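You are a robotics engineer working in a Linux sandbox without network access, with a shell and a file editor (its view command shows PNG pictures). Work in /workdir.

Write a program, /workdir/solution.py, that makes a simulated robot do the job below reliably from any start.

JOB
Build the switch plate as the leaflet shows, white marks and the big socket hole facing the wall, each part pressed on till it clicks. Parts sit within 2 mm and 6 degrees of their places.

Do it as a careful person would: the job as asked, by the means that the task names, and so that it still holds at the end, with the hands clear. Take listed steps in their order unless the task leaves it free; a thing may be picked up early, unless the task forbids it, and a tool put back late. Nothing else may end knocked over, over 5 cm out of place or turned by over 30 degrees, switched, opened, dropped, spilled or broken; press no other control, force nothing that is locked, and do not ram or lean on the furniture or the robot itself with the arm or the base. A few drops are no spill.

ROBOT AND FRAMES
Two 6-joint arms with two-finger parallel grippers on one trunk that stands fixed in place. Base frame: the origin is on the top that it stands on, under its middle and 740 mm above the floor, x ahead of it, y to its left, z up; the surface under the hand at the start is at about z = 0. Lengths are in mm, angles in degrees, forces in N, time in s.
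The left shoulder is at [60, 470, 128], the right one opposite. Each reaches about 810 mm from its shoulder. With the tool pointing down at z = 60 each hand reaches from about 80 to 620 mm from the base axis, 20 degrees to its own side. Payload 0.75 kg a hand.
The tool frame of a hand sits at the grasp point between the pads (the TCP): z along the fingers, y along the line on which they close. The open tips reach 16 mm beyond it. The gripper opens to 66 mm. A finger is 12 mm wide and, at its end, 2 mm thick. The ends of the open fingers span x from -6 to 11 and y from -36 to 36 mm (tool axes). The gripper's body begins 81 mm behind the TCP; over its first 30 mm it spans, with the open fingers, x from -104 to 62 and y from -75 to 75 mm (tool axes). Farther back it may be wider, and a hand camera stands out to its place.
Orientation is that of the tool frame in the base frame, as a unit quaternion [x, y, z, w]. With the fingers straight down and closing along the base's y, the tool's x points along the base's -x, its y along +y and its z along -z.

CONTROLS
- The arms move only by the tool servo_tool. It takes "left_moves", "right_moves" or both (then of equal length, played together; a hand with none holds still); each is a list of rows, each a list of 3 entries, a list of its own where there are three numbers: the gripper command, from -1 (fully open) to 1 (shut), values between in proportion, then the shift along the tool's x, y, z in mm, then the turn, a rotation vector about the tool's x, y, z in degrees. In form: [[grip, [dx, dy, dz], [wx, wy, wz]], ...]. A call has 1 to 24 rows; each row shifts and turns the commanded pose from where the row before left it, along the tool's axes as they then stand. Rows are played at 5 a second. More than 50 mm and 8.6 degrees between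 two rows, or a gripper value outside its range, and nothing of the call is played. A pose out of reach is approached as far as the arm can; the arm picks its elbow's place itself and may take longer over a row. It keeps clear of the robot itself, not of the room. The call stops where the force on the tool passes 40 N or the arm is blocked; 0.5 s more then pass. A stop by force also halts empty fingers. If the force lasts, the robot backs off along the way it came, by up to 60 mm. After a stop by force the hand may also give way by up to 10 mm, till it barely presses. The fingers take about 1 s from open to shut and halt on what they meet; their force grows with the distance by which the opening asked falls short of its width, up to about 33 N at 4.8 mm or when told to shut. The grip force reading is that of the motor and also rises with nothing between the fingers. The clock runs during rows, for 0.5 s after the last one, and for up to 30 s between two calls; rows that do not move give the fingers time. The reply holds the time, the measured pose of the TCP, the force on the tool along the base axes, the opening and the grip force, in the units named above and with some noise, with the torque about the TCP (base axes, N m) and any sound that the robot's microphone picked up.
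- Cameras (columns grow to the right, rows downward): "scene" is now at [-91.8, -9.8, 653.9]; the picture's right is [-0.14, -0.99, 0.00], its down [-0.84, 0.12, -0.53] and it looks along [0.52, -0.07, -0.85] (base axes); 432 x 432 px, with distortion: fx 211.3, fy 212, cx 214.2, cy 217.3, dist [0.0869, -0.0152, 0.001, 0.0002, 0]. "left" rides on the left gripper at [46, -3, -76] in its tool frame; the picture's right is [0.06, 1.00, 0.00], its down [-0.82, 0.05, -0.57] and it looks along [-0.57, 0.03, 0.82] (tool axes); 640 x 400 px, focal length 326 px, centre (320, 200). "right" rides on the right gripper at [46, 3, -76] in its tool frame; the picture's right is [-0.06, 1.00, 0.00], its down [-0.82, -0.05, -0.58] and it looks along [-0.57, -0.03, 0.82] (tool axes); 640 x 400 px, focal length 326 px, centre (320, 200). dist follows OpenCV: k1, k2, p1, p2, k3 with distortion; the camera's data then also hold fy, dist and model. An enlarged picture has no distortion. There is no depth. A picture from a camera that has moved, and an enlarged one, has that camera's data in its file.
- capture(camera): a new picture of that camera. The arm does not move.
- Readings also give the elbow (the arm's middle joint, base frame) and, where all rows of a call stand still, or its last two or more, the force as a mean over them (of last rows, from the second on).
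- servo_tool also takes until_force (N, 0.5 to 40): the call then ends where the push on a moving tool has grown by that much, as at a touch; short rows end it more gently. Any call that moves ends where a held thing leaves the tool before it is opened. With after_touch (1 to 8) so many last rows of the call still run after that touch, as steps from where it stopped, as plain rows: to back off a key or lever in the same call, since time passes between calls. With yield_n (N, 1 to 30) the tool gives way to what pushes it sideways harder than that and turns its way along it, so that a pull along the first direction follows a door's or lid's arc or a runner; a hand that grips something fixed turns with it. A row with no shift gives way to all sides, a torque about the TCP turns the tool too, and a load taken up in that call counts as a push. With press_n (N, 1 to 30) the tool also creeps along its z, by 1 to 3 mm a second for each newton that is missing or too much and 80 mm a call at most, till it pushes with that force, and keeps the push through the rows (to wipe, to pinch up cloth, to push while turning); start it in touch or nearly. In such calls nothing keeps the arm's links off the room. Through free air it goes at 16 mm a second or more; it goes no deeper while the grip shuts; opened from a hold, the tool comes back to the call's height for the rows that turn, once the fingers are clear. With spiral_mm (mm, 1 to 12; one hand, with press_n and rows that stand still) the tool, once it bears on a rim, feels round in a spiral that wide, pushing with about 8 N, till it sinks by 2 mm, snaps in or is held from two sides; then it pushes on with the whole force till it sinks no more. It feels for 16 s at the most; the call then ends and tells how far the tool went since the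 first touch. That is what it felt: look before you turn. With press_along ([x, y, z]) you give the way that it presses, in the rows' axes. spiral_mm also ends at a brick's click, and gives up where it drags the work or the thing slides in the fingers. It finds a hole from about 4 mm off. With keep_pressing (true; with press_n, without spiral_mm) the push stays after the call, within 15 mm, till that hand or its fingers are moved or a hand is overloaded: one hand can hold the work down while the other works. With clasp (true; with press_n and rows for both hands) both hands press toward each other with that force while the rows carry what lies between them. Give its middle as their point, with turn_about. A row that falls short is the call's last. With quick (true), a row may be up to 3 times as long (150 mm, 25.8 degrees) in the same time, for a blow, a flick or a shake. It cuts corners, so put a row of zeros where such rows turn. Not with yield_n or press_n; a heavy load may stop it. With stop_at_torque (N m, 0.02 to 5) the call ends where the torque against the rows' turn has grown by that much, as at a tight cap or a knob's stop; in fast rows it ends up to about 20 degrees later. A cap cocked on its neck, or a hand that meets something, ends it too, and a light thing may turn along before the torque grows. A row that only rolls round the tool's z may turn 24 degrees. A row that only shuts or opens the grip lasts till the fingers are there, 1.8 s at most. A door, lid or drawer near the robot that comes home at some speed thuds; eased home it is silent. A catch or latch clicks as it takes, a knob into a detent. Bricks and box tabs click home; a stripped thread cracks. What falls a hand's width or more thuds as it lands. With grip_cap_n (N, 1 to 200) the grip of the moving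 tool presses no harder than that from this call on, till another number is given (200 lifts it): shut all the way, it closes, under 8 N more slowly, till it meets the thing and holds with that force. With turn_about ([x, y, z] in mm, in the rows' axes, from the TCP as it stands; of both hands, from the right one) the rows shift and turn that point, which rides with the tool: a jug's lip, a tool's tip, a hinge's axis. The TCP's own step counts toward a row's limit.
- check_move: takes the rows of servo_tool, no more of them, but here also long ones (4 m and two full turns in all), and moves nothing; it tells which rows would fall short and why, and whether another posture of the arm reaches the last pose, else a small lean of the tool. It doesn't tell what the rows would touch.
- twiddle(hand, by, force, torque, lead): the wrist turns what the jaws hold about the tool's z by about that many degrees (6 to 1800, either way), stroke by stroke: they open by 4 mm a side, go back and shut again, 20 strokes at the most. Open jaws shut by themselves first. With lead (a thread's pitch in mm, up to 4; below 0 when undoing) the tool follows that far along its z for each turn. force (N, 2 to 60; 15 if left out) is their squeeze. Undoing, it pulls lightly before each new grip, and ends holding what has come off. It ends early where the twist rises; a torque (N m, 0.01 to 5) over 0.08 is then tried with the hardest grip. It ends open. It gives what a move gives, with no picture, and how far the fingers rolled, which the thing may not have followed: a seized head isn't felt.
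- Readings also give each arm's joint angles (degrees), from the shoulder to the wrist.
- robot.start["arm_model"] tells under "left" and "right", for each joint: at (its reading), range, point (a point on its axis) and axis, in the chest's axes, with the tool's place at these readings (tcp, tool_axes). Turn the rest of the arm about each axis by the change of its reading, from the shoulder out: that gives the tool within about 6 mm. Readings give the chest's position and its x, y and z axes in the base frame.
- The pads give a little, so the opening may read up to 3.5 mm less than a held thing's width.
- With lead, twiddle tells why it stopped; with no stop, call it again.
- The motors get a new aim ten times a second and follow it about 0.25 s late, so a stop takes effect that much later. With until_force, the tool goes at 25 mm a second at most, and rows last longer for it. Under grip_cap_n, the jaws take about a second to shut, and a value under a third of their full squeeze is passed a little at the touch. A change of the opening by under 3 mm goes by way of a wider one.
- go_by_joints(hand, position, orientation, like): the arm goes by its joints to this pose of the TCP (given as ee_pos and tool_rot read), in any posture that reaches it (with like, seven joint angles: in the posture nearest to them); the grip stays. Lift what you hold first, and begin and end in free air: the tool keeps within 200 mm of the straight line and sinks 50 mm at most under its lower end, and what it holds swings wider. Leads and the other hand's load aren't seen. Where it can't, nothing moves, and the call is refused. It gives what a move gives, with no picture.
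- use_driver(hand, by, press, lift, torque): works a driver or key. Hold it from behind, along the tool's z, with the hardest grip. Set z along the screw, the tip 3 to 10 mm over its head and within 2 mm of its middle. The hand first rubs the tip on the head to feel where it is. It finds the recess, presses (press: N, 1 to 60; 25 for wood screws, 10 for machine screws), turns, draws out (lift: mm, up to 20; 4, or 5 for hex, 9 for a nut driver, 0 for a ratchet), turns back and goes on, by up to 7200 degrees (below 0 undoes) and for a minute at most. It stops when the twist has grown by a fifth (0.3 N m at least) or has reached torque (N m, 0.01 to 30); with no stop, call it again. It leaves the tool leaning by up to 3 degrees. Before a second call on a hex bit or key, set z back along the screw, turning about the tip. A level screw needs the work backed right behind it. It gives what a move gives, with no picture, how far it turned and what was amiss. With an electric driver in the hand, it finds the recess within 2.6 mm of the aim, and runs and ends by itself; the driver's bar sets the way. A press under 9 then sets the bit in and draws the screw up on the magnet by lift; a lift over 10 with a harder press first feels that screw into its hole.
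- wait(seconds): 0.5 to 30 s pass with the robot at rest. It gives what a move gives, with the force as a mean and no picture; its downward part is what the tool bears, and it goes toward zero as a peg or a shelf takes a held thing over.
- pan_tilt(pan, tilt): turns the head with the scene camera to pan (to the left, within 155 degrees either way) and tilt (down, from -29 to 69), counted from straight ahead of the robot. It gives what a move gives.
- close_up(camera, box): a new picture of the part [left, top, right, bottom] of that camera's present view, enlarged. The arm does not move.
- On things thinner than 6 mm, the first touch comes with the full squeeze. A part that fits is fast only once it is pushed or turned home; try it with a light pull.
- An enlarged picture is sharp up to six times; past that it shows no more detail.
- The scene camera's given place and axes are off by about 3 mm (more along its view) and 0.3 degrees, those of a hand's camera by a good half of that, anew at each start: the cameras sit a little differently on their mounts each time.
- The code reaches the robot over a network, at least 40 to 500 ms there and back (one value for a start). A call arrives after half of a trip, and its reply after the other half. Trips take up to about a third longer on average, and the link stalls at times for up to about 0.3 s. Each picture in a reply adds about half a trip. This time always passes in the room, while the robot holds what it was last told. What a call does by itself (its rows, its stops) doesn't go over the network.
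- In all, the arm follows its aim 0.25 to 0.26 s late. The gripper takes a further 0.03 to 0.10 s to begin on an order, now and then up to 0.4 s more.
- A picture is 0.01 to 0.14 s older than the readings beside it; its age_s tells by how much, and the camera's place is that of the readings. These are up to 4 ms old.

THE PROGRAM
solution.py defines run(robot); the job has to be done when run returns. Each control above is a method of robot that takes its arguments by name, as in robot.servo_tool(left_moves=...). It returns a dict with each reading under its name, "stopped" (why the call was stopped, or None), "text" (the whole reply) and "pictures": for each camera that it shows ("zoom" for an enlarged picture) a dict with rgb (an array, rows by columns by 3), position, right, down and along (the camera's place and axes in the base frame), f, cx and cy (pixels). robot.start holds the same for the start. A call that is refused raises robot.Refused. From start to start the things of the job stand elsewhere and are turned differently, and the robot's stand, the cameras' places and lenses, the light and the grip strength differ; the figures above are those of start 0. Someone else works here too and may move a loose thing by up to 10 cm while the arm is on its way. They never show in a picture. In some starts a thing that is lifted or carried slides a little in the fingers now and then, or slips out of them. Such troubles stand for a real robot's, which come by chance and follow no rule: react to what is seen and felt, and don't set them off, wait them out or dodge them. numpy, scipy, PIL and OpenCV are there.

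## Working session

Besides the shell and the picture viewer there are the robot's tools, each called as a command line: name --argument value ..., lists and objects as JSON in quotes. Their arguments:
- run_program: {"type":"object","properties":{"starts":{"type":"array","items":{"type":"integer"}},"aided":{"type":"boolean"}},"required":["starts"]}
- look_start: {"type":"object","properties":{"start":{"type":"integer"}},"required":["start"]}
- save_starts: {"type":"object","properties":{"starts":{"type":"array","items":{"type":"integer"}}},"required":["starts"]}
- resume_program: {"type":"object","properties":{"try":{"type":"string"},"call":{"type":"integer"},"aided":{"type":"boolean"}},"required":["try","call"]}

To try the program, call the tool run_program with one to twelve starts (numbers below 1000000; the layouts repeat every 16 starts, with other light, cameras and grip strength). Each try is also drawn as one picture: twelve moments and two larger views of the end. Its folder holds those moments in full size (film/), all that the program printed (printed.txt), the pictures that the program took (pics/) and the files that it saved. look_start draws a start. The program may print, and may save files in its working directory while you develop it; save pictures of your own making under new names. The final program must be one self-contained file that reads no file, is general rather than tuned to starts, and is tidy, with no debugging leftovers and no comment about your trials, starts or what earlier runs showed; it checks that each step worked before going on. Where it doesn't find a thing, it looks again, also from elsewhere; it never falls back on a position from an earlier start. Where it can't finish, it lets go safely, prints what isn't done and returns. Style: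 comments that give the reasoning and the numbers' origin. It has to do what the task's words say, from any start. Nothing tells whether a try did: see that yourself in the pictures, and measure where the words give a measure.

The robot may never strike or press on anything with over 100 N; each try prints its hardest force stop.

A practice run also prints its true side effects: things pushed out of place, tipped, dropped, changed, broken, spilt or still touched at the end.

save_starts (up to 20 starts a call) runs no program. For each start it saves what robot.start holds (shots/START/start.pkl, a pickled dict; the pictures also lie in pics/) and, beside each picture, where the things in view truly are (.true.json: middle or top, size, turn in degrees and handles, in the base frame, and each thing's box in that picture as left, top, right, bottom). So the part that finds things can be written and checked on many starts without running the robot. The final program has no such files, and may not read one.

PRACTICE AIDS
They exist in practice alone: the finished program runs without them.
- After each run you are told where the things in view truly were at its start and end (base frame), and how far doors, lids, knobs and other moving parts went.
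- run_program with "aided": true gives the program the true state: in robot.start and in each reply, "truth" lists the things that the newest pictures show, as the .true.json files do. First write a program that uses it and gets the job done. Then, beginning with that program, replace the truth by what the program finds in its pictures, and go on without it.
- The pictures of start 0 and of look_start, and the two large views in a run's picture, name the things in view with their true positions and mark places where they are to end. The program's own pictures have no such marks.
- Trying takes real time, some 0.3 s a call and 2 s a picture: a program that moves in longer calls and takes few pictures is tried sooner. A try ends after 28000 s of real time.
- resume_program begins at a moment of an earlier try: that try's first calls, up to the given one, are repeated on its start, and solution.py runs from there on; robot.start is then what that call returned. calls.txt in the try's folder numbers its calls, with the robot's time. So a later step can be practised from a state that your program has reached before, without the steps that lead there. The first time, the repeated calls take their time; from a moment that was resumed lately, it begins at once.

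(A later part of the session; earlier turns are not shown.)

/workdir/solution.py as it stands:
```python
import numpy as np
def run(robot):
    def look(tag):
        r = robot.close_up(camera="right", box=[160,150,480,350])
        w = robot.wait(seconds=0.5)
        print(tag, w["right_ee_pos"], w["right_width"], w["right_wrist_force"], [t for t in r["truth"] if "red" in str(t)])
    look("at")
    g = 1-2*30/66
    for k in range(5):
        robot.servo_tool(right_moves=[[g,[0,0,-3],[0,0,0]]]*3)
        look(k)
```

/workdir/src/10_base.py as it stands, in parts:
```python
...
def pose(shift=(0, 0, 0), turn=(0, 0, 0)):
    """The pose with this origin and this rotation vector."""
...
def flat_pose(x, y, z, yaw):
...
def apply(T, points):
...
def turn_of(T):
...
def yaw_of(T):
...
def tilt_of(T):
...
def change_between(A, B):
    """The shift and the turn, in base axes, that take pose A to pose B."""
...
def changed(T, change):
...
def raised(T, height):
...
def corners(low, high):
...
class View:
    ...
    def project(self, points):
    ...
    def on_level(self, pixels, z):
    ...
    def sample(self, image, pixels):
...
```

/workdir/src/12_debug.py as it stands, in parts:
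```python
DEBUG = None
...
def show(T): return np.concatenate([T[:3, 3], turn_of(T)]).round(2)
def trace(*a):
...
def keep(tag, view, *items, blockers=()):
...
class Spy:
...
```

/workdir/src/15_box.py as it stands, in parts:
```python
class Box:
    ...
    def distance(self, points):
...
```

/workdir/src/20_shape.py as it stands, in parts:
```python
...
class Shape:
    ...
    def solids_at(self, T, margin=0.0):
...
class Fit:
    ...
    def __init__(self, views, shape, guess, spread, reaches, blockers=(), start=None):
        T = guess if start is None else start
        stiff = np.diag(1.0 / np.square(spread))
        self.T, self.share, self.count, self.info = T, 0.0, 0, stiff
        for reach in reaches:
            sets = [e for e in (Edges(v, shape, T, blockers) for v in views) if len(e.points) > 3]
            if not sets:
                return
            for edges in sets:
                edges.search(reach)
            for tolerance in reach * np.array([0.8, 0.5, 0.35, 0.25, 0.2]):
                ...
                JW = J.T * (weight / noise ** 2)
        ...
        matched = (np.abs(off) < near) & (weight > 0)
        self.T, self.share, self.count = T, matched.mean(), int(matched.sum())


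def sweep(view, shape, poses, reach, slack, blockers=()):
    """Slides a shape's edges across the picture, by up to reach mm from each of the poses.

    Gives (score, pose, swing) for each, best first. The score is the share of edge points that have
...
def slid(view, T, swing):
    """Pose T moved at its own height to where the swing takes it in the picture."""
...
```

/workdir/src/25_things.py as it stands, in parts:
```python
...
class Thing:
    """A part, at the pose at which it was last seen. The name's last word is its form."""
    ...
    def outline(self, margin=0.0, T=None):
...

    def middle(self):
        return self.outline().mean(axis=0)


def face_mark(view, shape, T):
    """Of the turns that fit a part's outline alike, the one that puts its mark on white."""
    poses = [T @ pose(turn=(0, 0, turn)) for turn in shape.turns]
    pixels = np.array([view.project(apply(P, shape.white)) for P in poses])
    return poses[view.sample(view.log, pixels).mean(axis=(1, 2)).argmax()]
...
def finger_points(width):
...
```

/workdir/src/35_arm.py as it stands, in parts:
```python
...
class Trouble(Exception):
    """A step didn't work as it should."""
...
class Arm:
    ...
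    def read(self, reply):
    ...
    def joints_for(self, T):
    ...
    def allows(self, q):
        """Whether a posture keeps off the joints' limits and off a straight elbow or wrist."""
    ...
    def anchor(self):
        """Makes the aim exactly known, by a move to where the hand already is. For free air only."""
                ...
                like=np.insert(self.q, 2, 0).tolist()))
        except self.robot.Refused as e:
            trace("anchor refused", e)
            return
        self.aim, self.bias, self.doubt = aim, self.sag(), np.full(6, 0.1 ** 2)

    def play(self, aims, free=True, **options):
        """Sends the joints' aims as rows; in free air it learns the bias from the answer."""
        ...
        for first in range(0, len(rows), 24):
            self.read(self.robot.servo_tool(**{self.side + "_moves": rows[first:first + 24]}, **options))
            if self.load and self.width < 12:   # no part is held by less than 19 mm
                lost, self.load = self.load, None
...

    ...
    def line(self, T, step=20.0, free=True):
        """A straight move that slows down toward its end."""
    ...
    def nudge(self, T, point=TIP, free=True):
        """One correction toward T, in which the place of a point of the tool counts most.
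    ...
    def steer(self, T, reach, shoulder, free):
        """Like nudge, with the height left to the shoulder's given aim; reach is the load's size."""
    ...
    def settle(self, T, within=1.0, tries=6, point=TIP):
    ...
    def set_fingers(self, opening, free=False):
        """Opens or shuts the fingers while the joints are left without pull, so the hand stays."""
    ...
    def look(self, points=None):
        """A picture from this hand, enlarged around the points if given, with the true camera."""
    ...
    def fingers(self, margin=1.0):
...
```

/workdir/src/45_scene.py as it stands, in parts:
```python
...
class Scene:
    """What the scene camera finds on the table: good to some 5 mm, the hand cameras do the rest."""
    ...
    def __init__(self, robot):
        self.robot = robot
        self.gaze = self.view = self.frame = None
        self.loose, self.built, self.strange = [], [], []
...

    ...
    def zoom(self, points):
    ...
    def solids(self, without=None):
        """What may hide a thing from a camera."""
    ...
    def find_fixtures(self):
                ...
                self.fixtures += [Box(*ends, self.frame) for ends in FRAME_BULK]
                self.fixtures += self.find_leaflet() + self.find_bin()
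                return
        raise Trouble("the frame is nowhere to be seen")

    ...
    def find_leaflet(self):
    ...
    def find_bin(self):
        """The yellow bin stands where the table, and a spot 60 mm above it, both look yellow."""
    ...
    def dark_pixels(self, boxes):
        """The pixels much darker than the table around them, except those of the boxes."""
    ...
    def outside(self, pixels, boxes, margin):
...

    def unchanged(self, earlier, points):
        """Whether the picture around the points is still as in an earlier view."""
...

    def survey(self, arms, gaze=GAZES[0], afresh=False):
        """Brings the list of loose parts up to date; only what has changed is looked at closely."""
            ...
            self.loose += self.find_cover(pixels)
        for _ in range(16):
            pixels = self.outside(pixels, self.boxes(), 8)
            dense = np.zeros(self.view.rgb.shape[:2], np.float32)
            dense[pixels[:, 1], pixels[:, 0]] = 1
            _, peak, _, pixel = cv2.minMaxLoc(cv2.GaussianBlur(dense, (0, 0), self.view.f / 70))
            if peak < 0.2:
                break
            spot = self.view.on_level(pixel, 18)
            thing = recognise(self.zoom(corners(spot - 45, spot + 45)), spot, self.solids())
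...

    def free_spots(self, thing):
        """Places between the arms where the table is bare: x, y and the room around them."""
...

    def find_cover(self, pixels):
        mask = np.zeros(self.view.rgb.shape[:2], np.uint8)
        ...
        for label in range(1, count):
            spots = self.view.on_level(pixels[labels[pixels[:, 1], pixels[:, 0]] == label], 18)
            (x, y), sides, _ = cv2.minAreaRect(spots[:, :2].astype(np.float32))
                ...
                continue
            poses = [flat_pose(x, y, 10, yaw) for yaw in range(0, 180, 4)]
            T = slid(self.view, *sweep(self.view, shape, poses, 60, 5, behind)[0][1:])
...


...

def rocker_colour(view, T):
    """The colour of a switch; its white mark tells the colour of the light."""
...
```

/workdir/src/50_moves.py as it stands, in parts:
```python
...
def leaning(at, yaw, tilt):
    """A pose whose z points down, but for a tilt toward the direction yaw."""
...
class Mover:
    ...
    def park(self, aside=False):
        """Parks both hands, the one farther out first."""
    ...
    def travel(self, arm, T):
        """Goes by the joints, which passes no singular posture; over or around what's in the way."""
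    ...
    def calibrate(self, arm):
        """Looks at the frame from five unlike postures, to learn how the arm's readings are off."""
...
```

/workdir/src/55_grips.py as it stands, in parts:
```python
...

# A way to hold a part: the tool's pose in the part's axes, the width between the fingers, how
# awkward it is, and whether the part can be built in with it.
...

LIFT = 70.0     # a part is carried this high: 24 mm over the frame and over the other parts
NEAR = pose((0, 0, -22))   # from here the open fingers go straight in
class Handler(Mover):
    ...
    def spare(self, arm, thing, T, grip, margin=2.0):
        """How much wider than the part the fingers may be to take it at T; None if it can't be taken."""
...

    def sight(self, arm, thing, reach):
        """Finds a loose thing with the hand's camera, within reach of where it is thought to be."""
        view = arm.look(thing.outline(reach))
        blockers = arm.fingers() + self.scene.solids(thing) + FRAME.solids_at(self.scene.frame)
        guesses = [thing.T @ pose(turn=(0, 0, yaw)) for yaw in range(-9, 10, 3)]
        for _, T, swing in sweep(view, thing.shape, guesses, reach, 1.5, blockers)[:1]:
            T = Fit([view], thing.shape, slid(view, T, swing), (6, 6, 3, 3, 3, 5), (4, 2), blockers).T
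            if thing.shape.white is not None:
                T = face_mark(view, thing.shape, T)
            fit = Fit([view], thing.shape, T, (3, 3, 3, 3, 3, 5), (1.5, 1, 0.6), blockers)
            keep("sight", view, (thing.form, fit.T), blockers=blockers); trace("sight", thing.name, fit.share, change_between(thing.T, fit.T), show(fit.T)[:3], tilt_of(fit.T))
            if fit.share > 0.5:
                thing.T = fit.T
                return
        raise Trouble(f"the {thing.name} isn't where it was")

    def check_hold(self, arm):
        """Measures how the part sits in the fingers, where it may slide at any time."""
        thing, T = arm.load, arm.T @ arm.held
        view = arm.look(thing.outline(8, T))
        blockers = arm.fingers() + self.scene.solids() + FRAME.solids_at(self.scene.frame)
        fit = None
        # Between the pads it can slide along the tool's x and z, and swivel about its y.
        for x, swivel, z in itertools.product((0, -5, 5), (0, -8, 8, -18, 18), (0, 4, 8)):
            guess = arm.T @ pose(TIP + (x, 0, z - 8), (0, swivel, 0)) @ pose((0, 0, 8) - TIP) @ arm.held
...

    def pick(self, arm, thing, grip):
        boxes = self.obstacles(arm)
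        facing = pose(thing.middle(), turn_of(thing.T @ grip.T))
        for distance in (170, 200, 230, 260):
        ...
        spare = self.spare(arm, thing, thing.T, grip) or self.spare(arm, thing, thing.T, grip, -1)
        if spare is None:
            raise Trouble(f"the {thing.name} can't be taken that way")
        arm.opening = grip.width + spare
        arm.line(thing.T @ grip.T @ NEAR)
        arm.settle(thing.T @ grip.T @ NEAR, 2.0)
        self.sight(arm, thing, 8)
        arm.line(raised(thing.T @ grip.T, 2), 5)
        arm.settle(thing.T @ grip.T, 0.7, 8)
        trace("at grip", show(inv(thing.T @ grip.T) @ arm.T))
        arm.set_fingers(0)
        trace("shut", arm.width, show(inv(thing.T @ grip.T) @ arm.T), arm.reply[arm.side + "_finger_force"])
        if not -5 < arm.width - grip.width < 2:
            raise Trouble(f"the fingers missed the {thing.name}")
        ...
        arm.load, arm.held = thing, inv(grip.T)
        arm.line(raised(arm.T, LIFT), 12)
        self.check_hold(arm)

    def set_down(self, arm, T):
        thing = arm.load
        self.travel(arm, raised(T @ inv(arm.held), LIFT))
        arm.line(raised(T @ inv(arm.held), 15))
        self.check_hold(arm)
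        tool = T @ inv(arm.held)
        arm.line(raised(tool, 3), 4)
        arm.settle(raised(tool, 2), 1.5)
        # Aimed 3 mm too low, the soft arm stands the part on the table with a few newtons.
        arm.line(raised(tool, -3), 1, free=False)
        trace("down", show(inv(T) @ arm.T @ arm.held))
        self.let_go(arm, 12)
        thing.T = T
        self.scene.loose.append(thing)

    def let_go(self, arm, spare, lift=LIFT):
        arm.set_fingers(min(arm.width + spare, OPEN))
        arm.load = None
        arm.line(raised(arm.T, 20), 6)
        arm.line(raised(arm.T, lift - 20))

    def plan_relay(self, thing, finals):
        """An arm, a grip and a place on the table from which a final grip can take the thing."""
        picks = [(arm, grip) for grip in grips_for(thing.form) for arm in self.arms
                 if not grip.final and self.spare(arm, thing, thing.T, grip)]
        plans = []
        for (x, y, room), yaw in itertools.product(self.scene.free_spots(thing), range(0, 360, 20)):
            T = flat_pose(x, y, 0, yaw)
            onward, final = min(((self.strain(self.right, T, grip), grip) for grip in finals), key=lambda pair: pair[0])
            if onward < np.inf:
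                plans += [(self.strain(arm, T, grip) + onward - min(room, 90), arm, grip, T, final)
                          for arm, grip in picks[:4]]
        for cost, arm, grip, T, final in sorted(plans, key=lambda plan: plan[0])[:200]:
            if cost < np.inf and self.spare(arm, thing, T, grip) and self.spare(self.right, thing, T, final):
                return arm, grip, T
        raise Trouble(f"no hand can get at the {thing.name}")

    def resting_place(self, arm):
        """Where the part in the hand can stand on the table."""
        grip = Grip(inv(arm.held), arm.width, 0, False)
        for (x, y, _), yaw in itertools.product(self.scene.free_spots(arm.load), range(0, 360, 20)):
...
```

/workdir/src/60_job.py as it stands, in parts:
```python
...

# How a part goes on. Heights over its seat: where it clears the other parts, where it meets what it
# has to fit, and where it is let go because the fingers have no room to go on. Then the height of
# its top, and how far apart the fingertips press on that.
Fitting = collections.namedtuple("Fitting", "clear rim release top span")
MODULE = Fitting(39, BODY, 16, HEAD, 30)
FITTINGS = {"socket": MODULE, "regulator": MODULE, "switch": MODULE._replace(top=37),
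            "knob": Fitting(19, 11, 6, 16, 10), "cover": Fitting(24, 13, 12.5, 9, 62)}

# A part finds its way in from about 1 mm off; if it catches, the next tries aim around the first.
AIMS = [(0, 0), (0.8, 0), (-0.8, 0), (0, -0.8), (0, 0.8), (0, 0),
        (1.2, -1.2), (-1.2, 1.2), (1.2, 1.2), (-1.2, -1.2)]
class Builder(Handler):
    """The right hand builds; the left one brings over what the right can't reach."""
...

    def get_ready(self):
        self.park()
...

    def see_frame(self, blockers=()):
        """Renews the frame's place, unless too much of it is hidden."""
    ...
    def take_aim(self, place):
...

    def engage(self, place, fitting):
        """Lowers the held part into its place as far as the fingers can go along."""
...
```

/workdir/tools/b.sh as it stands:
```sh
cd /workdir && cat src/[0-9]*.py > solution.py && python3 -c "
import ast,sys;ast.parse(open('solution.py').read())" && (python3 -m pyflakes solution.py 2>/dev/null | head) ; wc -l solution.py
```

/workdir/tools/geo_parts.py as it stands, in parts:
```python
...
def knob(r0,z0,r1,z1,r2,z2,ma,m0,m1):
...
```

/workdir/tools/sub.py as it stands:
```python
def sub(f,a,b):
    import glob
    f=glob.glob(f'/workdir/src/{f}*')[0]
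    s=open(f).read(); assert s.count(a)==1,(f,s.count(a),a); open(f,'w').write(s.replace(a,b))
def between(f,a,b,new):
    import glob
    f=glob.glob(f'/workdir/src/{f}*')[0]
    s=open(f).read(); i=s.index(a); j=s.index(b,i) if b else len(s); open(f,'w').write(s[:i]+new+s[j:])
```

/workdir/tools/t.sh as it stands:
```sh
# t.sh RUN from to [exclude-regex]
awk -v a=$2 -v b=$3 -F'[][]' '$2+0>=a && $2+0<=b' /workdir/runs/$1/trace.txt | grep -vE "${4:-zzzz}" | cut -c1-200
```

```bash
cd /workdir && grep -h "PRESSED\|DONE\|TWIST" runs/019_start1[012]/trace.txt | cut -c1-100; sh tools/t.sh 019_start12 700 830 "settle|sink" | tail -42
```

```text
[167] PRESSED socket -0.3 9 6.9 1
[171] DONE socket True [ 0.61 -0.16  0.01  0.1  -0.13 -0.03]
[249] PRESSED red switch -0.42 15 9.5 1
[253] DONE red switch True [ 0.77 -0.27  1.85  0.73  0.52 -0.38]
[390] PRESSED blue switch 4.48 30 29.73 0
[185] PRESSED socket -1.39 9 8.9 1
[189] DONE socket True [ 0.45 -0.26 -0.17  0.19 -0.29 -0.15]
[280] PRESSED red switch 4.33 30 30.06 0
[311] PRESSED red switch 4.7 30 28.13 0
[180] PRESSED socket -1.12 9 11.2 1
[184] DONE socket True [ 0.87 -0.3   0.17 -0.2   0.3  -0.07]
[253] PRESSED red switch -1.4 18 9.3 1
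[257] DONE red switch True [ 0.81 -0.14  1.12  0.37  0.32 -0.02]
[366] PRESSED blue switch -0.73 15 8.8 1
[370] DONE blue switch True [ 0.69 -0.41  0.76  0.29  0.03 -0.27]
[442] PRESSED regulator -0.85 12 4.4 1
[446] DONE regulator True [-0.45 -0.21  0.18  0.06  1.28 -0.06]
[529] PRESSED black switch -1.16 21 13.6 1
[533] DONE black switch True [ 0.67 -0.08  1.68  0.28 -0.09 -0.09]
[639] PRESSED black switch -1.22 15 17.5 1
[643] DONE black switch True [ 1.09 -0.03  1.58  0.22 -0.32  0.21]
[745] PRESSED knob 0.37 9 5.1 1
[749] DONE knob True [ 0.27 -0.17  1.21  0.16  0.05 -0.25]
[805] PRESSED cover 1.08 12 3.9 1
[809] DONE cover True [-0.6  -0.22  0.13  0.23 -0.49  0.27]
[719] hold knob 0.99 25.9 [-0.15  0.   -0.15 -0.05  0.28  0.04] tip [ 0.85 -0.09  5.48]
[720] seat 1.0 50 [ 1.04  0.4  -0.23 -0.25  0.47  0.04]
[720] REL [-0.13 -0.37 12.82 -0.23 -0.37  0.15]
[727] hold knob 1.0 25.9 [ 0.05 -0.02  0.21  0.01  0.09 -0.06] tip [ 0.79 -0.08  5.27]
[727] ENGAGED [-0.2  -0.25  5.6  -0.37 -0.8  -0.25]
[731] seat 1.0 85 [ 0.8   0.57 -0.25 -0.18  0.44  0.1 ]
[732] inspect knob 0.99 [-0.16 -0.06  3.02 -0.09  0.23 -0.96]
[742]   press 6 8.46 [ 0.06  0.27  8.48 -0.11 -0.01  0.02] [ 0.7 -0.5  2.3]
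[743]   press 9 4.46 [-0.5  -0.62  4.51 -0.39  0.18 -0.  ] [-1.1 -3.   0.7]
[744]   press 9 2.27 [-0.8  -0.46  2.33 -0.52  0.17  0.1 ] [0.1 1.6 3.7]
[745]   >> servo_tool None ['heard: snap']
[745]   press 9 0.37 [-1.22 -0.57  0.44 -0.53  0.19  0.03] [ 0.1 -1.6  5.1]
[745] PRESSED knob 0.37 9 5.1 1
[748] seat 0.98 59 [ 0.86 -0.02 -0.41 -0.25  0.48  0.13]
[749] inspect knob 1.0 [ 0.27 -0.17  1.21  0.16  0.05 -0.25]
[749] DONE knob True [ 0.27 -0.17  1.21  0.16  0.05 -0.25]
[753] survey [('cover', 349.0, -98.0)] [[549.0, -491.0], [344.0, -168.0]]
[753] == cover 0
[756] sight cover 0.87 [ 1.28 -0.13 -2.52  0.04 -0.18  0.11] [350.51 -98.36   8.26] 5.57
[758] sight cover 0.93 [-0.27  0.71  0.08 -0.23  0.35 -0.1 ] [350.24 -97.65   8.34] 5.44
[761] at grip [-0.12 -0.47 -0.38  0.13  0.06  0.03]
[762] shut 18.2 [ 0.8   0.01 -0.59 -0.09  0.24 -0.05] 33.5
[764] hold cover 1.0 18.2 [-1.21  0.11 -0.37 -0.05  0.08  0.28] tip [  8.05 -32.65   2.85]
[768] hold cover 0.98 18.2 [-0.14 -0.02  0.06 -0.24 -0.12 -0.02] tip [  8.21 -32.64   2.63]
[769] seat 0.94 30 [ 0.79  0.44 -0.28 -0.27  0.4   0.15]
[769] REL [-1.03 -1.3  52.58 -0.12  0.09  0.29]
[782] hold cover 0.98 18.2 [ 0.51  0.    0.1  -0.16  0.03 -0.09] tip [  7.75 -32.63   2.44]
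[783] seat 0.82 9 [ 1.07  0.13 -0.29 -0.28  0.39  0.15]
[783] REL [ 1.02 -0.3  16.44 -0.3  -0.47 -0.12]
[792] hold cover 0.98 18.2 [ 0.04  0.01  0.04 -0.03 -0.03 -0.05] tip [  7.74 -32.64   2.38]
[792] ENGAGED [-0.53 -0.17 10.8  -0.13 -0.22  0.26]
[800]   press 6 14.68 [ 0.35 -0.49 14.73 -0.24  0.07  0.02] [2.9 5.1 3.4]
[801]   press 6 12.41 [-0.62 -0.79 12.44 -0.22 -0.03  0.08] [1.8 4.9 2.9]
[802]   press 6 10.89 [-0.62 -0.88 10.94 -0.15 -0.06  0.08] [2.4 4.2 3.6]
[803]   press 9 8.99 [-0.53 -1.09  9.04 -0.16 -0.07  0.06] [1.2 1.9 3.7]
[804]   press 12 3.43 [-1.23 -2.44  3.6  -0.62  0.22  0.01] [1.1 2.1 3. ]
[805]   >> servo_tool None ['heard: snap']
[805]   press 12 1.08 [-1.02 -2.05  1.21 -0.63  0.14  0.07] [-3.  -7.5  3.9]
[805] PRESSED cover 1.08 12 3.9 1
[808] seat 1.0 8 [ 1.09  0.5  -0.2  -0.27  0.4   0.15]
[809] inspect cover 0.99 [-0.6  -0.22  0.13  0.23 -0.49  0.27]
[809] DONE cover True [-0.6  -0.22  0.13  0.23 -0.49  0.27]
```

```bash
cd /workdir && cp -r src src_ctx3 && grep -h "inspect cover\|inspect knob" runs/01[789]_start*/trace.txt | cut -c1-100; cat > /tmp/e.py <<'E'
exec(open('/workdir/tools/sub.py').read())
# ---- things
sub('25','''    def middle(self):
        return self.outline().mean(axis=0)
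''','''    def middle(self):
        return self.outline().mean(axis=0)

    def lying(self, turn):
        """The pose in which it lies on the table, at the origin, after that turn."""
        points = self.outline(T=pose(turn=turn))
        return pose((*-points.mean(axis=0)[:2], -points[:, 2].min()), turn)
''')
# ---- arm
sub('35','''            self.read(self.robot.servo_tool(**{self.side + "_moves": rows[first:first + 24]}, **options))
''','''            try:
                self.read(self.robot.servo_tool(**{self.side + "_moves": rows[first:first + 24]}))
            except self.robot.Refused as refusal:
                self.stopped = str(refusal)
''')
sub('35','def play(self, aims, free=True, **options):','def play(self, aims, free=True):')
sub('35','''        except self.robot.Refused as e:
            trace("anchor refused", e)
''','''        except self.robot.Refused:
            trace("anchor refused")
''')
# ---- scene
sub('45','self.gaze = self.view = self.frame = None','self.gaze = self.view = self.first_view = self.frame = None')
sub('45','''                self.fixtures += self.find_leaflet() + self.find_bin()
''','''                self.fixtures += self.find_leaflet() + self.find_bin()
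                self.first_view = self.view
''')
between('45','''        for _ in range(16):
            pixels = self.outside(pixels, self.boxes(), 8)''','''            spot = self.view.on_level(pixel, 18)''','''        for _ in range(16):
            pixels = self.outside(pixels, self.boxes(), 8)
            pixel = self.densest(pixels)
            if pixel is None:
                break
''')
sub('45','''    def unchanged(self''','''    def densest(self, pixels):
        """The middle of the thickest cluster of pixels, if it is large enough to be a part."""
        dense = np.zeros(self.view.rgb.shape[:2], np.float32)
        dense[pixels[:, 1], pixels[:, 0]] = 1
        _, peak, _, pixel = cv2.minMaxLoc(cv2.GaussianBlur(dense, (0, 0), self.view.f / 70))
        return pixel if peak > 0.2 else None

    def unchanged(self''')
sub('45','''    def free_spots(self''','''    def find_fallen(self, name, arms):
        """Looks for a part in any attitude, on the frame too, wherever something dark is new."""
        known = [box for thing in self.loose + self.built for box in thing.boxes()]
        pixels = self.dark_pixels(ROBOT_BULK + known + [box for arm in arms for box in arm.boxes(25)])
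        first, now = self.first_view, self.view.log[pixels[:, 1], pixels[:, 0]]
        before = first.sample(first.log, first.project(self.view.on_level(pixels, 25)))
        pixels = pixels[(before - now).max(axis=1) > 0.3]
        if name == "cover":
            found = self.find_cover(pixels) or self.find_cover(pixels, 55)
        else:
            fits = []
            while len(fits) < 4 and (pixel := self.densest(pixels)):
                pixels = pixels[np.linalg.norm(pixels - pixel, axis=1) > self.view.f / 20]
                spot = self.view.on_level(pixel, 15)
                spot += self.support(corners(spot - 15, spot + 15))
                view = self.zoom(corners(spot - 45, spot + 45))
                blockers = self.solids() + FRAME.solids_at(self.frame)
                fits.append(any_attitude(view, name, spot, 20, blockers))
                keep("fallen", view, (name.split()[-1], fits[-1].T), blockers=blockers); trace("fallen", name, spot, fits[-1].share, fits[-1].count, show(fits[-1].T), tilt_of(fits[-1].T))
            found = [Thing(name, fit.T) for fit in sorted(fits, key=Fit.merit)[-1:] if fit.share > 0.55]
        for thing in found:
            thing.T = pose(self.support(thing.outline())) @ thing.T
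            self.strange = [box for box in self.strange
                            if min(own.distance(box.T[:3, 3]) for own in thing.boxes()) > 25]
            self.loose.append(thing)

    def support(self, points):
        """The shift along the line of sight that lays the points on the table or on what is there."""
        ray = points.mean(axis=0) - self.view.T[:3, 3]
        shifts = np.outer(np.arange(70.0, -1, -1) - points[:, 2].min(), ray / ray[2])
        boxes = self.fixtures + [box for thing in self.loose + self.built for box in thing.boxes()]
        gaps = np.min([box.distance(points + shifts[:, None]) for box in boxes], axis=(0, 2))
        return shifts[np.argmax(gaps < 0) if gaps.min() < 0 else -1]

    def free_spots(self''')
sub('45','def find_cover(self, pixels):','def find_cover(self, pixels, height=10):')
sub('45','== label], 18)','== label], height + 8)')
sub('45','flat_pose(x, y, 10, yaw) for yaw in range(0, 180, 4)','flat_pose(x, y, height, yaw) for yaw in range(0, 180, 4)')
sub('45','''def rocker_colour(''','''def any_attitude(view, name, spot, reach, blockers):
    """The best fit of a part near the spot, however it lies; attitudes are tried 15 degrees apart."""
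    thing = Thing(name, np.eye(4))
    spins = [pose(turn=(0, 0, spin)) @ pose(-thing.middle())
             for spin in range(0, 180, 180 if name == "knob" else 15)]
    poses = [pose(spot, (0, 0, yaw)) @ pose(turn=(0, tilt, 0)) @ spin
             for tilt in range(0, 181, 15) for spin in spins
             for yaw in np.linspace(0, 360, 2 + int(23 * np.sin(np.radians(tilt))), endpoint=False)]
    fits = [Fit([view], thing.shape, poses[0], FREE, ())]
    for _, T, swing in sweep(view, thing.shape, poses, reach, 2, blockers)[:24]:
        T = Fit([view], thing.shape, swing @ T, FREE, (5, 3, 2), blockers).T
        fits.append(Fit([view], thing.shape, T, FREE, (2, 1.5, 1), blockers))
    return max(fits, key=Fit.merit)


def rocker_colour(''')
sub('20','''        self.T, self.share, self.count = T, matched.mean(), int(matched.sum())
''','''        self.T, self.share, self.count = T, matched.mean(), int(matched.sum())

    def merit(self):
        """The share, but less where only a few points were in sight."""
        return self.share * self.count / (self.count + 20)
''')
# ---- grips
between('55','# A way to hold a part','LIFT = 70','''# A way to hold a part: the tool's pose in the part's axes, the width between the fingers, how much
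# worse than others it is (in degrees of the hand's lean), and whether the part can be built in so.
Grip = collections.namedtuple("Grip", "T width cost final")


def grips_for(form):
    def grip(at, yaw, tilt, beyond, width, cost=0, final=False):
        """The fingertips end 'beyond' mm past the point."""
        return Grip(leaning(at, yaw, tilt) @ pose((0, 0, beyond) - TIP), width, cost, final)

    def across(box, yaw):
        low, high = SHAPES[form].bulk[box]
        return high[1] - low[1] if yaw % 180 == 0 else high[0] - low[0]

    grips = []
    for tilt, (yaw, cost) in itertools.product((0, 10, 20), ((180, 0), (0, 15))):
        corner = 5 * np.tan(np.radians(tilt))   # how much lower a tilted fingertip's corner is
        if form == "cover":
            # By a long rim, not deep, where the inner finger comes down between rockers and knob.
            grips += [grip((7, y, 9), yaw, tilt, 6.5 - corner / 2, 19, cost, True) for y in (-32.5, 32.5)]
        elif form == "knob":
            grips += [grip((0, 0, 10), yaw, tilt, 5 - corner, 26, cost, True)]
        else:
            # By the head's ends, which stay free in the frame, and deep, so that it may slide a bit.
            grips += [grip((0, 0, 30), yaw, tilt, 16, 44, cost, True)]
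    for tilt in range(-45, 46, 15):
        cost = 10 * (tilt < 0)
        if form == "cover":
            grips += [grip((x, y, 9), yaw, tilt, 5, 19, cost + abs(x))
                      for x in (0, -25, 25) for y in (-32.5, 32.5) for yaw in (0, 180)]
        elif form == "knob":
            grips += [grip((0, 0, 10), yaw, tilt, 4, 26, cost) for yaw in range(0, 360, 30)]
        else:
            grips += [grip((0, 0, 30), yaw, tilt, 16, across(0, yaw), cost) for yaw in range(0, 360, 90)]
    # A part that has toppled or stuck is taken from any side, less deeply; from below by its body.
    for tilt in range(-180, 180, 15):
        if form == "knob":
            grips += [grip((0, 0, 8), yaw, tilt, 2, 26, 30) for yaw in range(0, 360, 30)]
        elif form != "cover":
            box, z = (0, 30) if abs(tilt) < 110 else (1, 12)
            grips += [grip((0, 0, z), yaw, tilt, 4, across(box, yaw), 30) for yaw in range(0, 360, 90)]
    return grips


def lean_of(tool):
    return 180 - tilt_of(tool)


STEEPEST = 62   # a hand that leans more meets the table with its camera
LIES = [(0, 0, 0), (90, 0, 0), (-90, 0, 0), (0, 90, 0), (0, -90, 0)]   # upright, and on each side
''')
between('55','''    def sight(self''','''    def check_hold''','''    def sight(self, arm, thing, reach):
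        """Finds a loose thing with the hand's camera, within reach of where it is thought to be."""
        view = arm.look(thing.outline(reach))
        blockers = arm.fingers() + self.scene.solids(thing) + FRAME.solids_at(self.scene.frame)

        def refined(T):
            if thing.shape.white is not None and tilt_of(T) < 45:
                T = face_mark(view, thing.shape, T)
            return Fit([view], thing.shape, T, (3, 3, 3, 3, 3, 5), (1.5, 1, 0.6), blockers)

        # Of a thing that doesn't lie on the table, the scene camera can't tell the height well.
        heights = (0,) if thing.outline()[:, 2].min() < 20 else (0, -12, 12, -24)
        guesses = [changed(thing.T, (0, 0, z, 0, 0, yaw)) for z in heights for yaw in range(-9, 10, 3)]
        fits = [refined(Fit([view], thing.shape, slid(view, T, swing), (6, 6, 4, 4, 4, 5), (4, 2), blockers).T)
                for _, T, swing in sweep(view, thing.shape, guesses, reach, 1.5, blockers)[:1]]
        if thing.form != "cover" and not (fits and fits[0].share > 0.7):
            fits.append(refined(any_attitude(view, thing.name, thing.middle(), reach, blockers).T))
        fit = max(fits, key=Fit.merit, default=None)
        if fit: keep("sight", view, (thing.form, fit.T), blockers=blockers); trace("sight", thing.name, [round(float(f.share), 2) for f in fits], fit.count, change_between(thing.T, fit.T), show(fit.T)[:3], tilt_of(fit.T))
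        if fit is None or fit.merit() < 0.45:
            raise Trouble(f"the {thing.name} isn't where it was")
        thing.T = fit.T

''')
sub('55','''    def pick(self, arm, thing, grip):
''','''    def pick(self, arm, thing, grip):
        """Takes a part up, unless a closer look shows that it needs another grip. Tells which."""
''')
sub('55','''        if spare is None:
            raise Trouble(f"the {thing.name} can't be taken that way")
''','''        if spare is None or gap(facing, thing.T @ grip.T)[1] > 25:
            trace("REPLAN", thing.name, spare)
            return False
''')
sub('55','''        self.sight(arm, thing, 8)
''','''        self.sight(arm, thing, 8)
        if max(gap(arm.T, thing.T @ grip.T @ NEAR)) > 15:
            raise Trouble(f"the {thing.name} has moved")
''')
sub('55','if not -5 < arm.width - grip.width < 2:','if not -6 < arm.width - grip.width < 4:')
sub('55','''        arm.line(raised(arm.T, LIFT), 12)
        self.check_hold(arm)
''','''        arm.line(raised(arm.T, LIFT), 12)
        self.check_hold(arm)
        return True
''')
between('55','''    def set_down(self''','','''    def set_down(self, arm, T):
        self.travel(arm, raised(T @ inv(arm.held), LIFT))
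        arm.line(raised(T @ inv(arm.held), 15))
        self.check_hold(arm)
        tool = T @ inv(arm.held)
        arm.line(raised(tool, 3), 4)
        arm.settle(raised(tool, 2), 1.5)
        # Aimed 3 mm too low, the soft arm stands the part on the table with a few newtons.
        arm.line(raised(tool, -3), 1, free=False)
        trace("down", show(inv(T) @ arm.T @ arm.held))
        self.let_go(arm, 18)

    def let_go(self, arm, spare, lift=LIFT):
        """Opens by so much, and lifts. The hand sways by up to 4 mm as its joints turn back."""
        thing, arm.load = arm.load, None
        if thing:
            thing.T = arm.T @ arm.held
            self.scene.loose.append(thing)
        arm.set_fingers(min(arm.width + spare, OPEN))
        arm.line(raised(arm.T, 20), 6)
        arm.line(raised(arm.T, lift - 20))

    def places(self, thing, lie):
        """Poses in which a part can lie that way on the bare table, and the room around each."""
        rest = thing.lying(lie)
        for (x, y, room), yaw in itertools.product(self.scene.free_spots(thing), range(0, 360, 20)):
            yield flat_pose(x, y, 0, yaw) @ rest, room

    def plan_relay(self, thing, finals):
        """An arm, a grip and a place on the table from which a final grip can take the thing.

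        A toppled part is taken with the hand leaning one way and stood up with it leaning the other.
        If one such move won't do, the part is first laid so that the next will.
        """
        grips = [grip for grip in grips_for(thing.form) if not grip.final]
        picks = by_cost((self.strain(arm, thing.T, grip), arm, grip) for grip in grips for arm in self.arms)
        picks = [(cost, arm, grip) for cost, arm, grip in picks if self.spare(arm, thing, thing.T, grip)]
        for lie in LIES if tilt_of(thing.T) > 45 else LIES[:1]:
            turn, plans = pose(turn=lie), []
            usable = [pick for pick in picks if lean_of(turn @ pick[2].T) < STEEPEST][:6]
            nexts = [grip for grip in grips if max(lean_of(grip.T), lean_of(turn @ grip.T)) < 50]
            for T, room in self.places(thing, lie):
                onward = by_cost((self.strain(self.right, T, grip), grip)
                                 for grip in (nexts if any(lie) else finals))
                plans += [(cost / 2 + self.strain(arm, T, grip) + later - min(room, 90), arm, grip, T, then)
                          for cost, arm, grip in usable for later, then in onward[:4 if any(lie) else 1]]
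            for _, arm, grip, T, then in by_cost(plans)[:400]:
                if self.spare(arm, thing, T, grip) and self.spare(self.right, thing, T, then):
                    return arm, grip, T
        raise Trouble(f"no hand can get at the {thing.name}")

    def resting_place(self, arm):
        """Where the part in the hand can be left on the table."""
        grip = Grip(inv(arm.held), arm.width, 0, False)
        for lie in LIES + [(180, 0, 0)]:
            for _, T in by_cost((self.strain(arm, T, grip), T) for T, _ in self.places(arm.load, lie)):
                if self.spare(arm, arm.load, T, grip, -1):
                    return T
        raise Trouble(f"there is no room to set the {arm.load.name} down")

    @staticmethod
    def strain(arm, T, grip):
        """How awkward it is to hold a part over T: leaning, near full stretch, the wrist wound up."""
        tool = raised(T @ grip.T, LIFT)
        if lean_of(tool) > STEEPEST or not arm.allows(q := arm.joints_for(tool)):
            return np.inf
        return (grip.cost + lean_of(tool) + max(0, 50 - q[2])
                + 0.5 * max(0, abs(q[5]) - 110) + 0.05 * abs(q[5]))


def by_cost(options):
    """The possible ones of some tuples that begin with a cost, cheapest first."""
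    return sorted((option for option in options if option[0] < np.inf), key=lambda option: option[0])
''')
# ---- job
sub('60','MODULE = Fitting(39, BODY, 16, HEAD, 30)','MODULE = Fitting(39, BODY, 13.5, HEAD, 33)')
sub('60','MODULE._replace(top=37)','MODULE._replace(top=37, span=26)')
sub('60','AIMS = [(0, 0), (0.8, 0), (-0.8, 0), (0, -0.8), (0, 0.8), (0, 0),','AIMS = [(0, 0), (-0.8, 0.3), (0.8, 0), (0, -0.8), (0, 0.8), (0, 0),')
between('60','''    def get_ready''','''    def see_frame''','''    def clear_hands(self):
        """Leaves both hands empty and parked; what one still holds goes back on the table."""
        for arm in self.arms:
            arm.read(self.robot.wait(seconds=0.5))
            if arm.load:
                arm.line(raised(arm.T, max(0, 130 - arm.T[2, 3])), 6, free=False)
                self.set_down(arm, self.resting_place(arm))
            elif arm.T[2, 3] < 110:
                self.let_go(arm, 14)
        self.park()

    def get_ready(self):
        self.clear_hands()
        if self.scene.frame is None:
            self.scene.find_fixtures()
            self.frame = self.scene.frame
        if not self.right.calibrated:
            self.scene.survey(self.arms)
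            self.calibrate(self.right)

    def find(self, name):
        """Looks for a loose part; if need be with the head turned and the arms standing elsewhere."""
        for k, gaze in enumerate(Scene.GAZES[:1] + Scene.GAZES):
            self.park(aside=k % 2)
            self.scene.survey(self.arms, gaze, afresh=k > 0)
            wanted = [step for step, _ in STEPS[len(self.scene.built):]].count(name)
            if [thing.name for thing in self.scene.loose].count(name) < wanted:
                self.scene.find_fallen(name, self.arms)
            trace("survey", [(t.name, *t.T[:2, 3].round().tolist()) for t in self.scene.loose], [b.T[:2, 3].round().tolist() for b in self.scene.strange])
            things = [thing for thing in self.scene.loose if thing.name == name]
            if things:
                return min(things, key=lambda thing: gap(thing.T, self.frame)[0])
        raise Trouble(f"the {name} is nowhere to be seen")

    def plan(self, thing, place):
        """The arm and the grip to take a part with, and where to set it down on the way, if at all."""
        finals = [grip for _, grip in by_cost((self.strain(self.right, self.frame @ place, grip), grip)
                                              for grip in grips_for(thing.form) if grip.final)]
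        for grip, turn in itertools.product(finals, thing.shape.alike):
            T = thing.T @ pose(turn=(0, 0, turn))
            if lean_of(T @ grip.T) < STEEPEST and self.spare(self.right, thing, T, grip):
                thing.T = T
                return self.right, grip, None
        return self.plan_relay(thing, finals)

''')
between('60','''    def engage(self''','','''    def engage(self, place):
        """Lowers the held part into its place as far as the fingers can go along, and lets it go."""
        arm, fitting = self.right, FITTINGS[self.right.load.form]
        self.travel(arm, raised(self.frame @ place @ inv(arm.held), fitting.clear + 25))
        for aim in AIMS:
            aimed = place @ pose((*aim, 0))
            seat = self.take_aim(aimed)
            arm.line(raised(seat @ inv(arm.held), fitting.clear + 4), 6)
            forces = []
            if self.sink(seat, fitting.rim + 5, fitting.clear, forces):
                self.sink(self.take_aim(aimed), fitting.release, fitting.rim, forces)
            # Had it caught and slid or swivelled between the fingers, the hand would have sunk as well.
            self.check_hold(arm)
            off = inv(self.frame @ place) @ arm.T @ arm.held
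            if off[2, 3] < fitting.release + 2.5 and np.linalg.norm(off[:2, 3]) < 2 and tilt_of(off) < 6:
                trace("ENGAGED", show(off))
                self.let_go(arm, fitting.spare, 40)
                return
            trace("CAUGHT", arm.load.name, aim, show(off))
            arm.line(raised(arm.T, fitting.clear + 8 - off[2, 3]), 4, free=False)
            arm.anchor()
        raise Trouble(f"the {arm.load.name} doesn't go in")

    def sink(self, seat, height, edge, forces):
        """Lets the shoulder down bit by bit while the other joints keep the part over its seat.

        Above the edge it pauses while the part is out of line. forces collects the readings, of which
        most show only the joints' friction. Tells whether the part got down to the height.
        """
        arm = self.right
        reach = np.abs(arm.load.outline(T=np.eye(4))[:, :2]).max()
        shoulder, pauses = arm.q[1] + 0.4, 0
        for _ in range(60):
            off = inv(seat) @ arm.T @ arm.held
            above = off[2, 3] - edge
            forces.append(arm.force[2])
            trace("  sink", show(off), round(shoulder - arm.q[1], 2), arm.force[2])
            if off[2, 3] < height:
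                return True
            # The shoulder's friction holds up to 1.7 degrees of pull; more is borne by the part,
            # which begins to swivel in the fingers at about 10 N.
            if shoulder - arm.q[1] > 2.0 or (len(forces) > 6 and forces[-1] > np.median(forces) + 9):
                break
            error = np.linalg.norm(off[:2, 3]) + 0.7 * reach * np.radians(abs(yaw_of(off)))
            pauses = pauses + 1 if above > 0 and error > 0.5 + 0.15 * above and pauses < 4 else 0
            if not pauses:
                shoulder += 0.17   # 1.4 mm at the hand
            arm.steer(raised(seat, off[2, 3]) @ inv(arm.held), reach, shoulder, free=above > 1)
        return False

    def hover(self, thing, place, opening):
        """Brings the hand over a place; gives the tool's pose, from there, for a touch on the part."""
        arm, fitting, seat = self.right, FITTINGS[thing.form], self.frame @ place
        touches = [Grip(leaning((0, 0, fitting.top), yaw, tilt) @ pose(-TIP), 0, 0, True)
                   for yaw in (180, 0) for tilt in (0, 10, 20)]
        touch = min(touches, key=lambda touch: self.strain(arm, seat, touch)
                    + 0.2 * gap(seat @ touch.T, arm.T)[1])
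        arm.opening = opening
        self.travel(arm, raised(seat @ touch.T, fitting.clear + 12))
        return touch.T

    def inspect(self, thing, place):
        """How a part that was let go stands, measured from its seat; None if it isn't seen there."""
        arm, highest = self.right, FITTINGS[thing.form].release + 2
        self.hover(thing, place, OPEN)
        thing.T = raised(self.scene.frame @ place, highest / 2)
        self.see_frame(thing.shape.solids_at(thing.T, highest / 2))
        seat = self.frame @ place
        view = arm.look(thing.outline(highest / 2 + 5))
        blockers = arm.fingers() + self.scene.solids(thing) + FRAME.solids_at(self.frame)

        def fit_from(T):
            return Fit([view], thing.shape, T, (2, 2, 3, 3, 3, 6), (2.5, 1.5, 1, 0.5), blockers)

        fit = max((fit_from(raised(seat, z)) for z in np.arange(1, highest + 1, 3)), key=Fit.merit)
        if thing.shape.white is not None:
            fit = fit_from(face_mark(view, thing.shape, fit.T))
        keep("inspect", view, (thing.form, fit.T), blockers=blockers); trace("inspect", thing.name, fit.share, show(inv(seat) @ fit.T))
        if fit.share < 0.6:
            return None
        thing.T = fit.T
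        return inv(seat) @ fit.T

    def stands_in(self, thing, place):
        """Whether a loose part stands in its place, ready to be pressed."""
        if gap(thing.T, self.frame @ place)[0] > 35:
            return False
        for _ in range(4):
            off = self.inspect(thing, place)
            if (off is None or off[2, 3] > FITTINGS[thing.form].rim - 3
                    or np.linalg.norm(off[:2, 3]) > 3 or tilt_of(off) > 9):
                trace("ASKEW", thing.name)
                return False
            if thing.form != "knob" or abs(yaw_of(off)) < 2.5:
                break
            self.twist(thing, -yaw_of(off))
        return abs(yaw_of(off)) < 5

    def twist(self, knob, angle):
        """Nothing guides the round knob's mark to the wall, and letting go may turn it a little."""
        arm = self.right
        axis = pose(apply(knob.T, (0, 0, 6)))
        tool = axis @ pose(turn=turn_of(arm.T)) @ pose(-TIP)
        arm.opening = 40
        arm.line(raised(tool, 16), 6)
        arm.settle(raised(tool, 14), 1.5)
        arm.line(raised(tool, 2), 4)
        arm.settle(tool, 0.5, 10)
        arm.set_fingers(0)
        goal = axis @ pose(turn=(0, 0, np.clip(angle, -60, 60))) @ inv(axis) @ arm.T
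        arm.line(goal, free=False)
        arm.nudge(goal, free=False)
        trace("TWISTED", angle, show(inv(goal) @ arm.T))
        self.let_go(arm, 14, 30)

    def put_in(self, name, place):
        """Gets a part to stand in its place, by as many moves as that takes."""
        thing = self.find(name)
        for _ in range(10):
            if self.stands_in(thing, place):
                return thing
            arm, grip, relay = self.plan(thing, place)
            trace("==" if relay is None else "== relay", name, *([] if relay is None else [arm.side, show(relay)]), round(lean_of(thing.T @ grip.T)))
            if not arm.calibrated:
                self.calibrate(arm)
                thing = self.find(name)
            elif not self.pick(arm, thing, grip):
                self.park()
            elif relay is None:
                self.engage(place)
            else:
                self.set_down(arm, relay)
                thing = self.find(name)
        raise Trouble(f"the {name} doesn't get into its place")

    def press(self, thing, place):
        """Presses a part home with both fingertips, harder and harder till it clicks.

        Fingers that gripped it would lever it out of its catch again. Tells whether it is down.
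        """
        arm, fitting, seat = self.right, FITTINGS[thing.form], self.frame @ place
        tool = seat @ self.hover(thing, place, fitting.span)

        def height():
            return apply(inv(seat) @ arm.T, finger_points(arm.width))[:, 2].min() - fitting.top

        start = thing.T[2, 3] - seat[2, 3] + 5
        arm.line(raised(tool, start + 2), 6)
        arm.settle(raised(tool, start), 0.8)
        latched, push, hardest = self.robot.latched, 6, 0
        for _ in range(30):
            before = height()
            arm.push(raised(tool, arm.T[2, 3] - tool[2, 3]), push)
            trace("  press", push, height(), change_between(tool @ pose(TIP), arm.T @ pose(TIP)), arm.force)
            # Parts click at up to 20 N, and the arm would stop at 40. The joints' friction takes up
            # to half of the push, so the limit goes by the force that is read.
            hardest += arm.force[2] > 26 or push > 40
            if hardest > 2 or (self.robot.latched > latched and height() < 3):
                break
            if before - height() < 2 and not hardest:
                push += 3
        down = height() < 3
        trace("PRESSED", thing.name, height(), push, arm.force[2], self.robot.latched - latched)
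        thing.T = raised(self.scene.frame @ place, 0 if down else height())
        arm.push(arm.T, 0)
        arm.line(raised(arm.T, 40), 8, free=False)
        return down

    def build(self, name, place):
        thing = self.put_in(name, place)
        if not self.press(thing, place):
            raise Trouble(f"the {name} doesn't go home")
        self.scene.loose.remove(thing)
        self.scene.built.append(thing)
        # A click is missing if this part hasn't caught, or if another has popped out meanwhile.
        for other, (_, its_place) in reversed(list(zip(self.scene.built, STEPS))):
            if self.robot.latched < len(self.scene.built):
                self.press(other, its_place)
        trace("DONE", name, self.robot.latched == len(self.scene.built))


def run(robot):
    robot = Spy(robot)  # DEBUG
    builder = Builder(robot)
    hook(builder)  # DEBUG
    built, setbacks = builder.scene.built, collections.Counter()
    while setbacks[len(built)] < 8:
        try:
            builder.get_ready()
            if len(built) == len(STEPS) or setbacks[len(built)] >= 6:
                break
            builder.build(*STEPS[len(built)])
        except (Trouble, robot.Refused) as trouble:
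            trace("TROUBLE", trouble)
            print(f"Setback: {trouble}")
            setbacks[len(built)] += 1
    if len(built) < len(STEPS):
        print("Not built in:", ", ".join(name for name, _ in STEPS[len(built):]))
    elif builder.robot.latched < len(built):
        print("All parts are down, but one was not heard to click.")
''')
between('60','# How a part goes on.','# A part finds','''# How a part goes on. Heights over its seat: where it clears the other parts, where it meets what it
# has to fit, and where it is let go because the fingers have no room to go on. Then how much room
# they have to open there, the height of its top, and how far apart the fingertips press on that.
Fitting = collections.namedtuple("Fitting", "clear rim release spare top span")
MODULE = Fitting(39, BODY, 13.5, 22, HEAD, 33)
FITTINGS = {"socket": MODULE, "regulator": MODULE, "switch": MODULE._replace(top=37, span=26),
            "knob": Fitting(19, 11, 6, 16, 16, 10), "cover": Fitting(24, 13, 12.5, 7, 9, 62)}

''')
open('/workdir/src/12_debug.py','a').write('''
def hook(b): pass
''')
E
python3 /tmp/e.py && sh tools/b.sh; python3 --version
```

```text
[636] inspect knob 0.65 [-0.54  0.1  -1.19  0.94  1.04  0.03]
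[730] inspect cover 1.0 [-0.27  0.01  1.63 -0.48 -0.18 -0.17]
[742] inspect cover 1.0 [-0.85  0.01  0.35 -0.19 -0.2  -0.13]
[733] inspect knob 0.91 [ 0.42 -0.26  1.79 -0.26  0.6  -0.95]
[790] inspect cover 0.95 [-0.44  0.29  1.31 -0.3  -0.36 -0.08]
[800] inspect cover 0.98 [-0.59 -0.04  0.41 -0.05 -0.47 -0.15]
[626] inspect knob 0.86 [ 0.13 -0.16  0.98  0.09  1.74 -1.47]
[608] inspect knob 0.9 [-0.67 -0.11  0.82 -0.07 -1.61  0.4 ]
[671] inspect cover 0.96 [-0.31 -0.28  0.95 -0.14 -0.44 -0.39]
[687] inspect cover 0.98 [-1.02 -0.36 -0.3   0.11 -0.46 -0.4 ]
[605] inspect knob 0.92 [ 0.59 -0.17  1.82 -0.38  0.69 -0.78]
[664] inspect cover 0.99 [ 0.1   0.06  0.64 -0.65  0.02 -0.5 ]
[674] inspect cover 0.99 [ 0.01  0.48  0.8  -0.39 -0.   -0.42]
[657] inspect knob 0.94 [ 0.15 -0.12  1.29  0.52  0.79 -0.67]
[683] inspect knob 0.9 [ 0.18 -0.17 -0.48  0.08  0.04 -0.45]
[732] inspect knob 0.99 [-0.16 -0.06  3.02 -0.09  0.23 -0.96]
[749] inspect knob 1.0 [ 0.27 -0.17  1.21  0.16  0.05 -0.25]
[809] inspect cover 0.99 [-0.6  -0.22  0.13  0.23 -0.49  0.27]
1811 solution.py
Python 3.13.15
```

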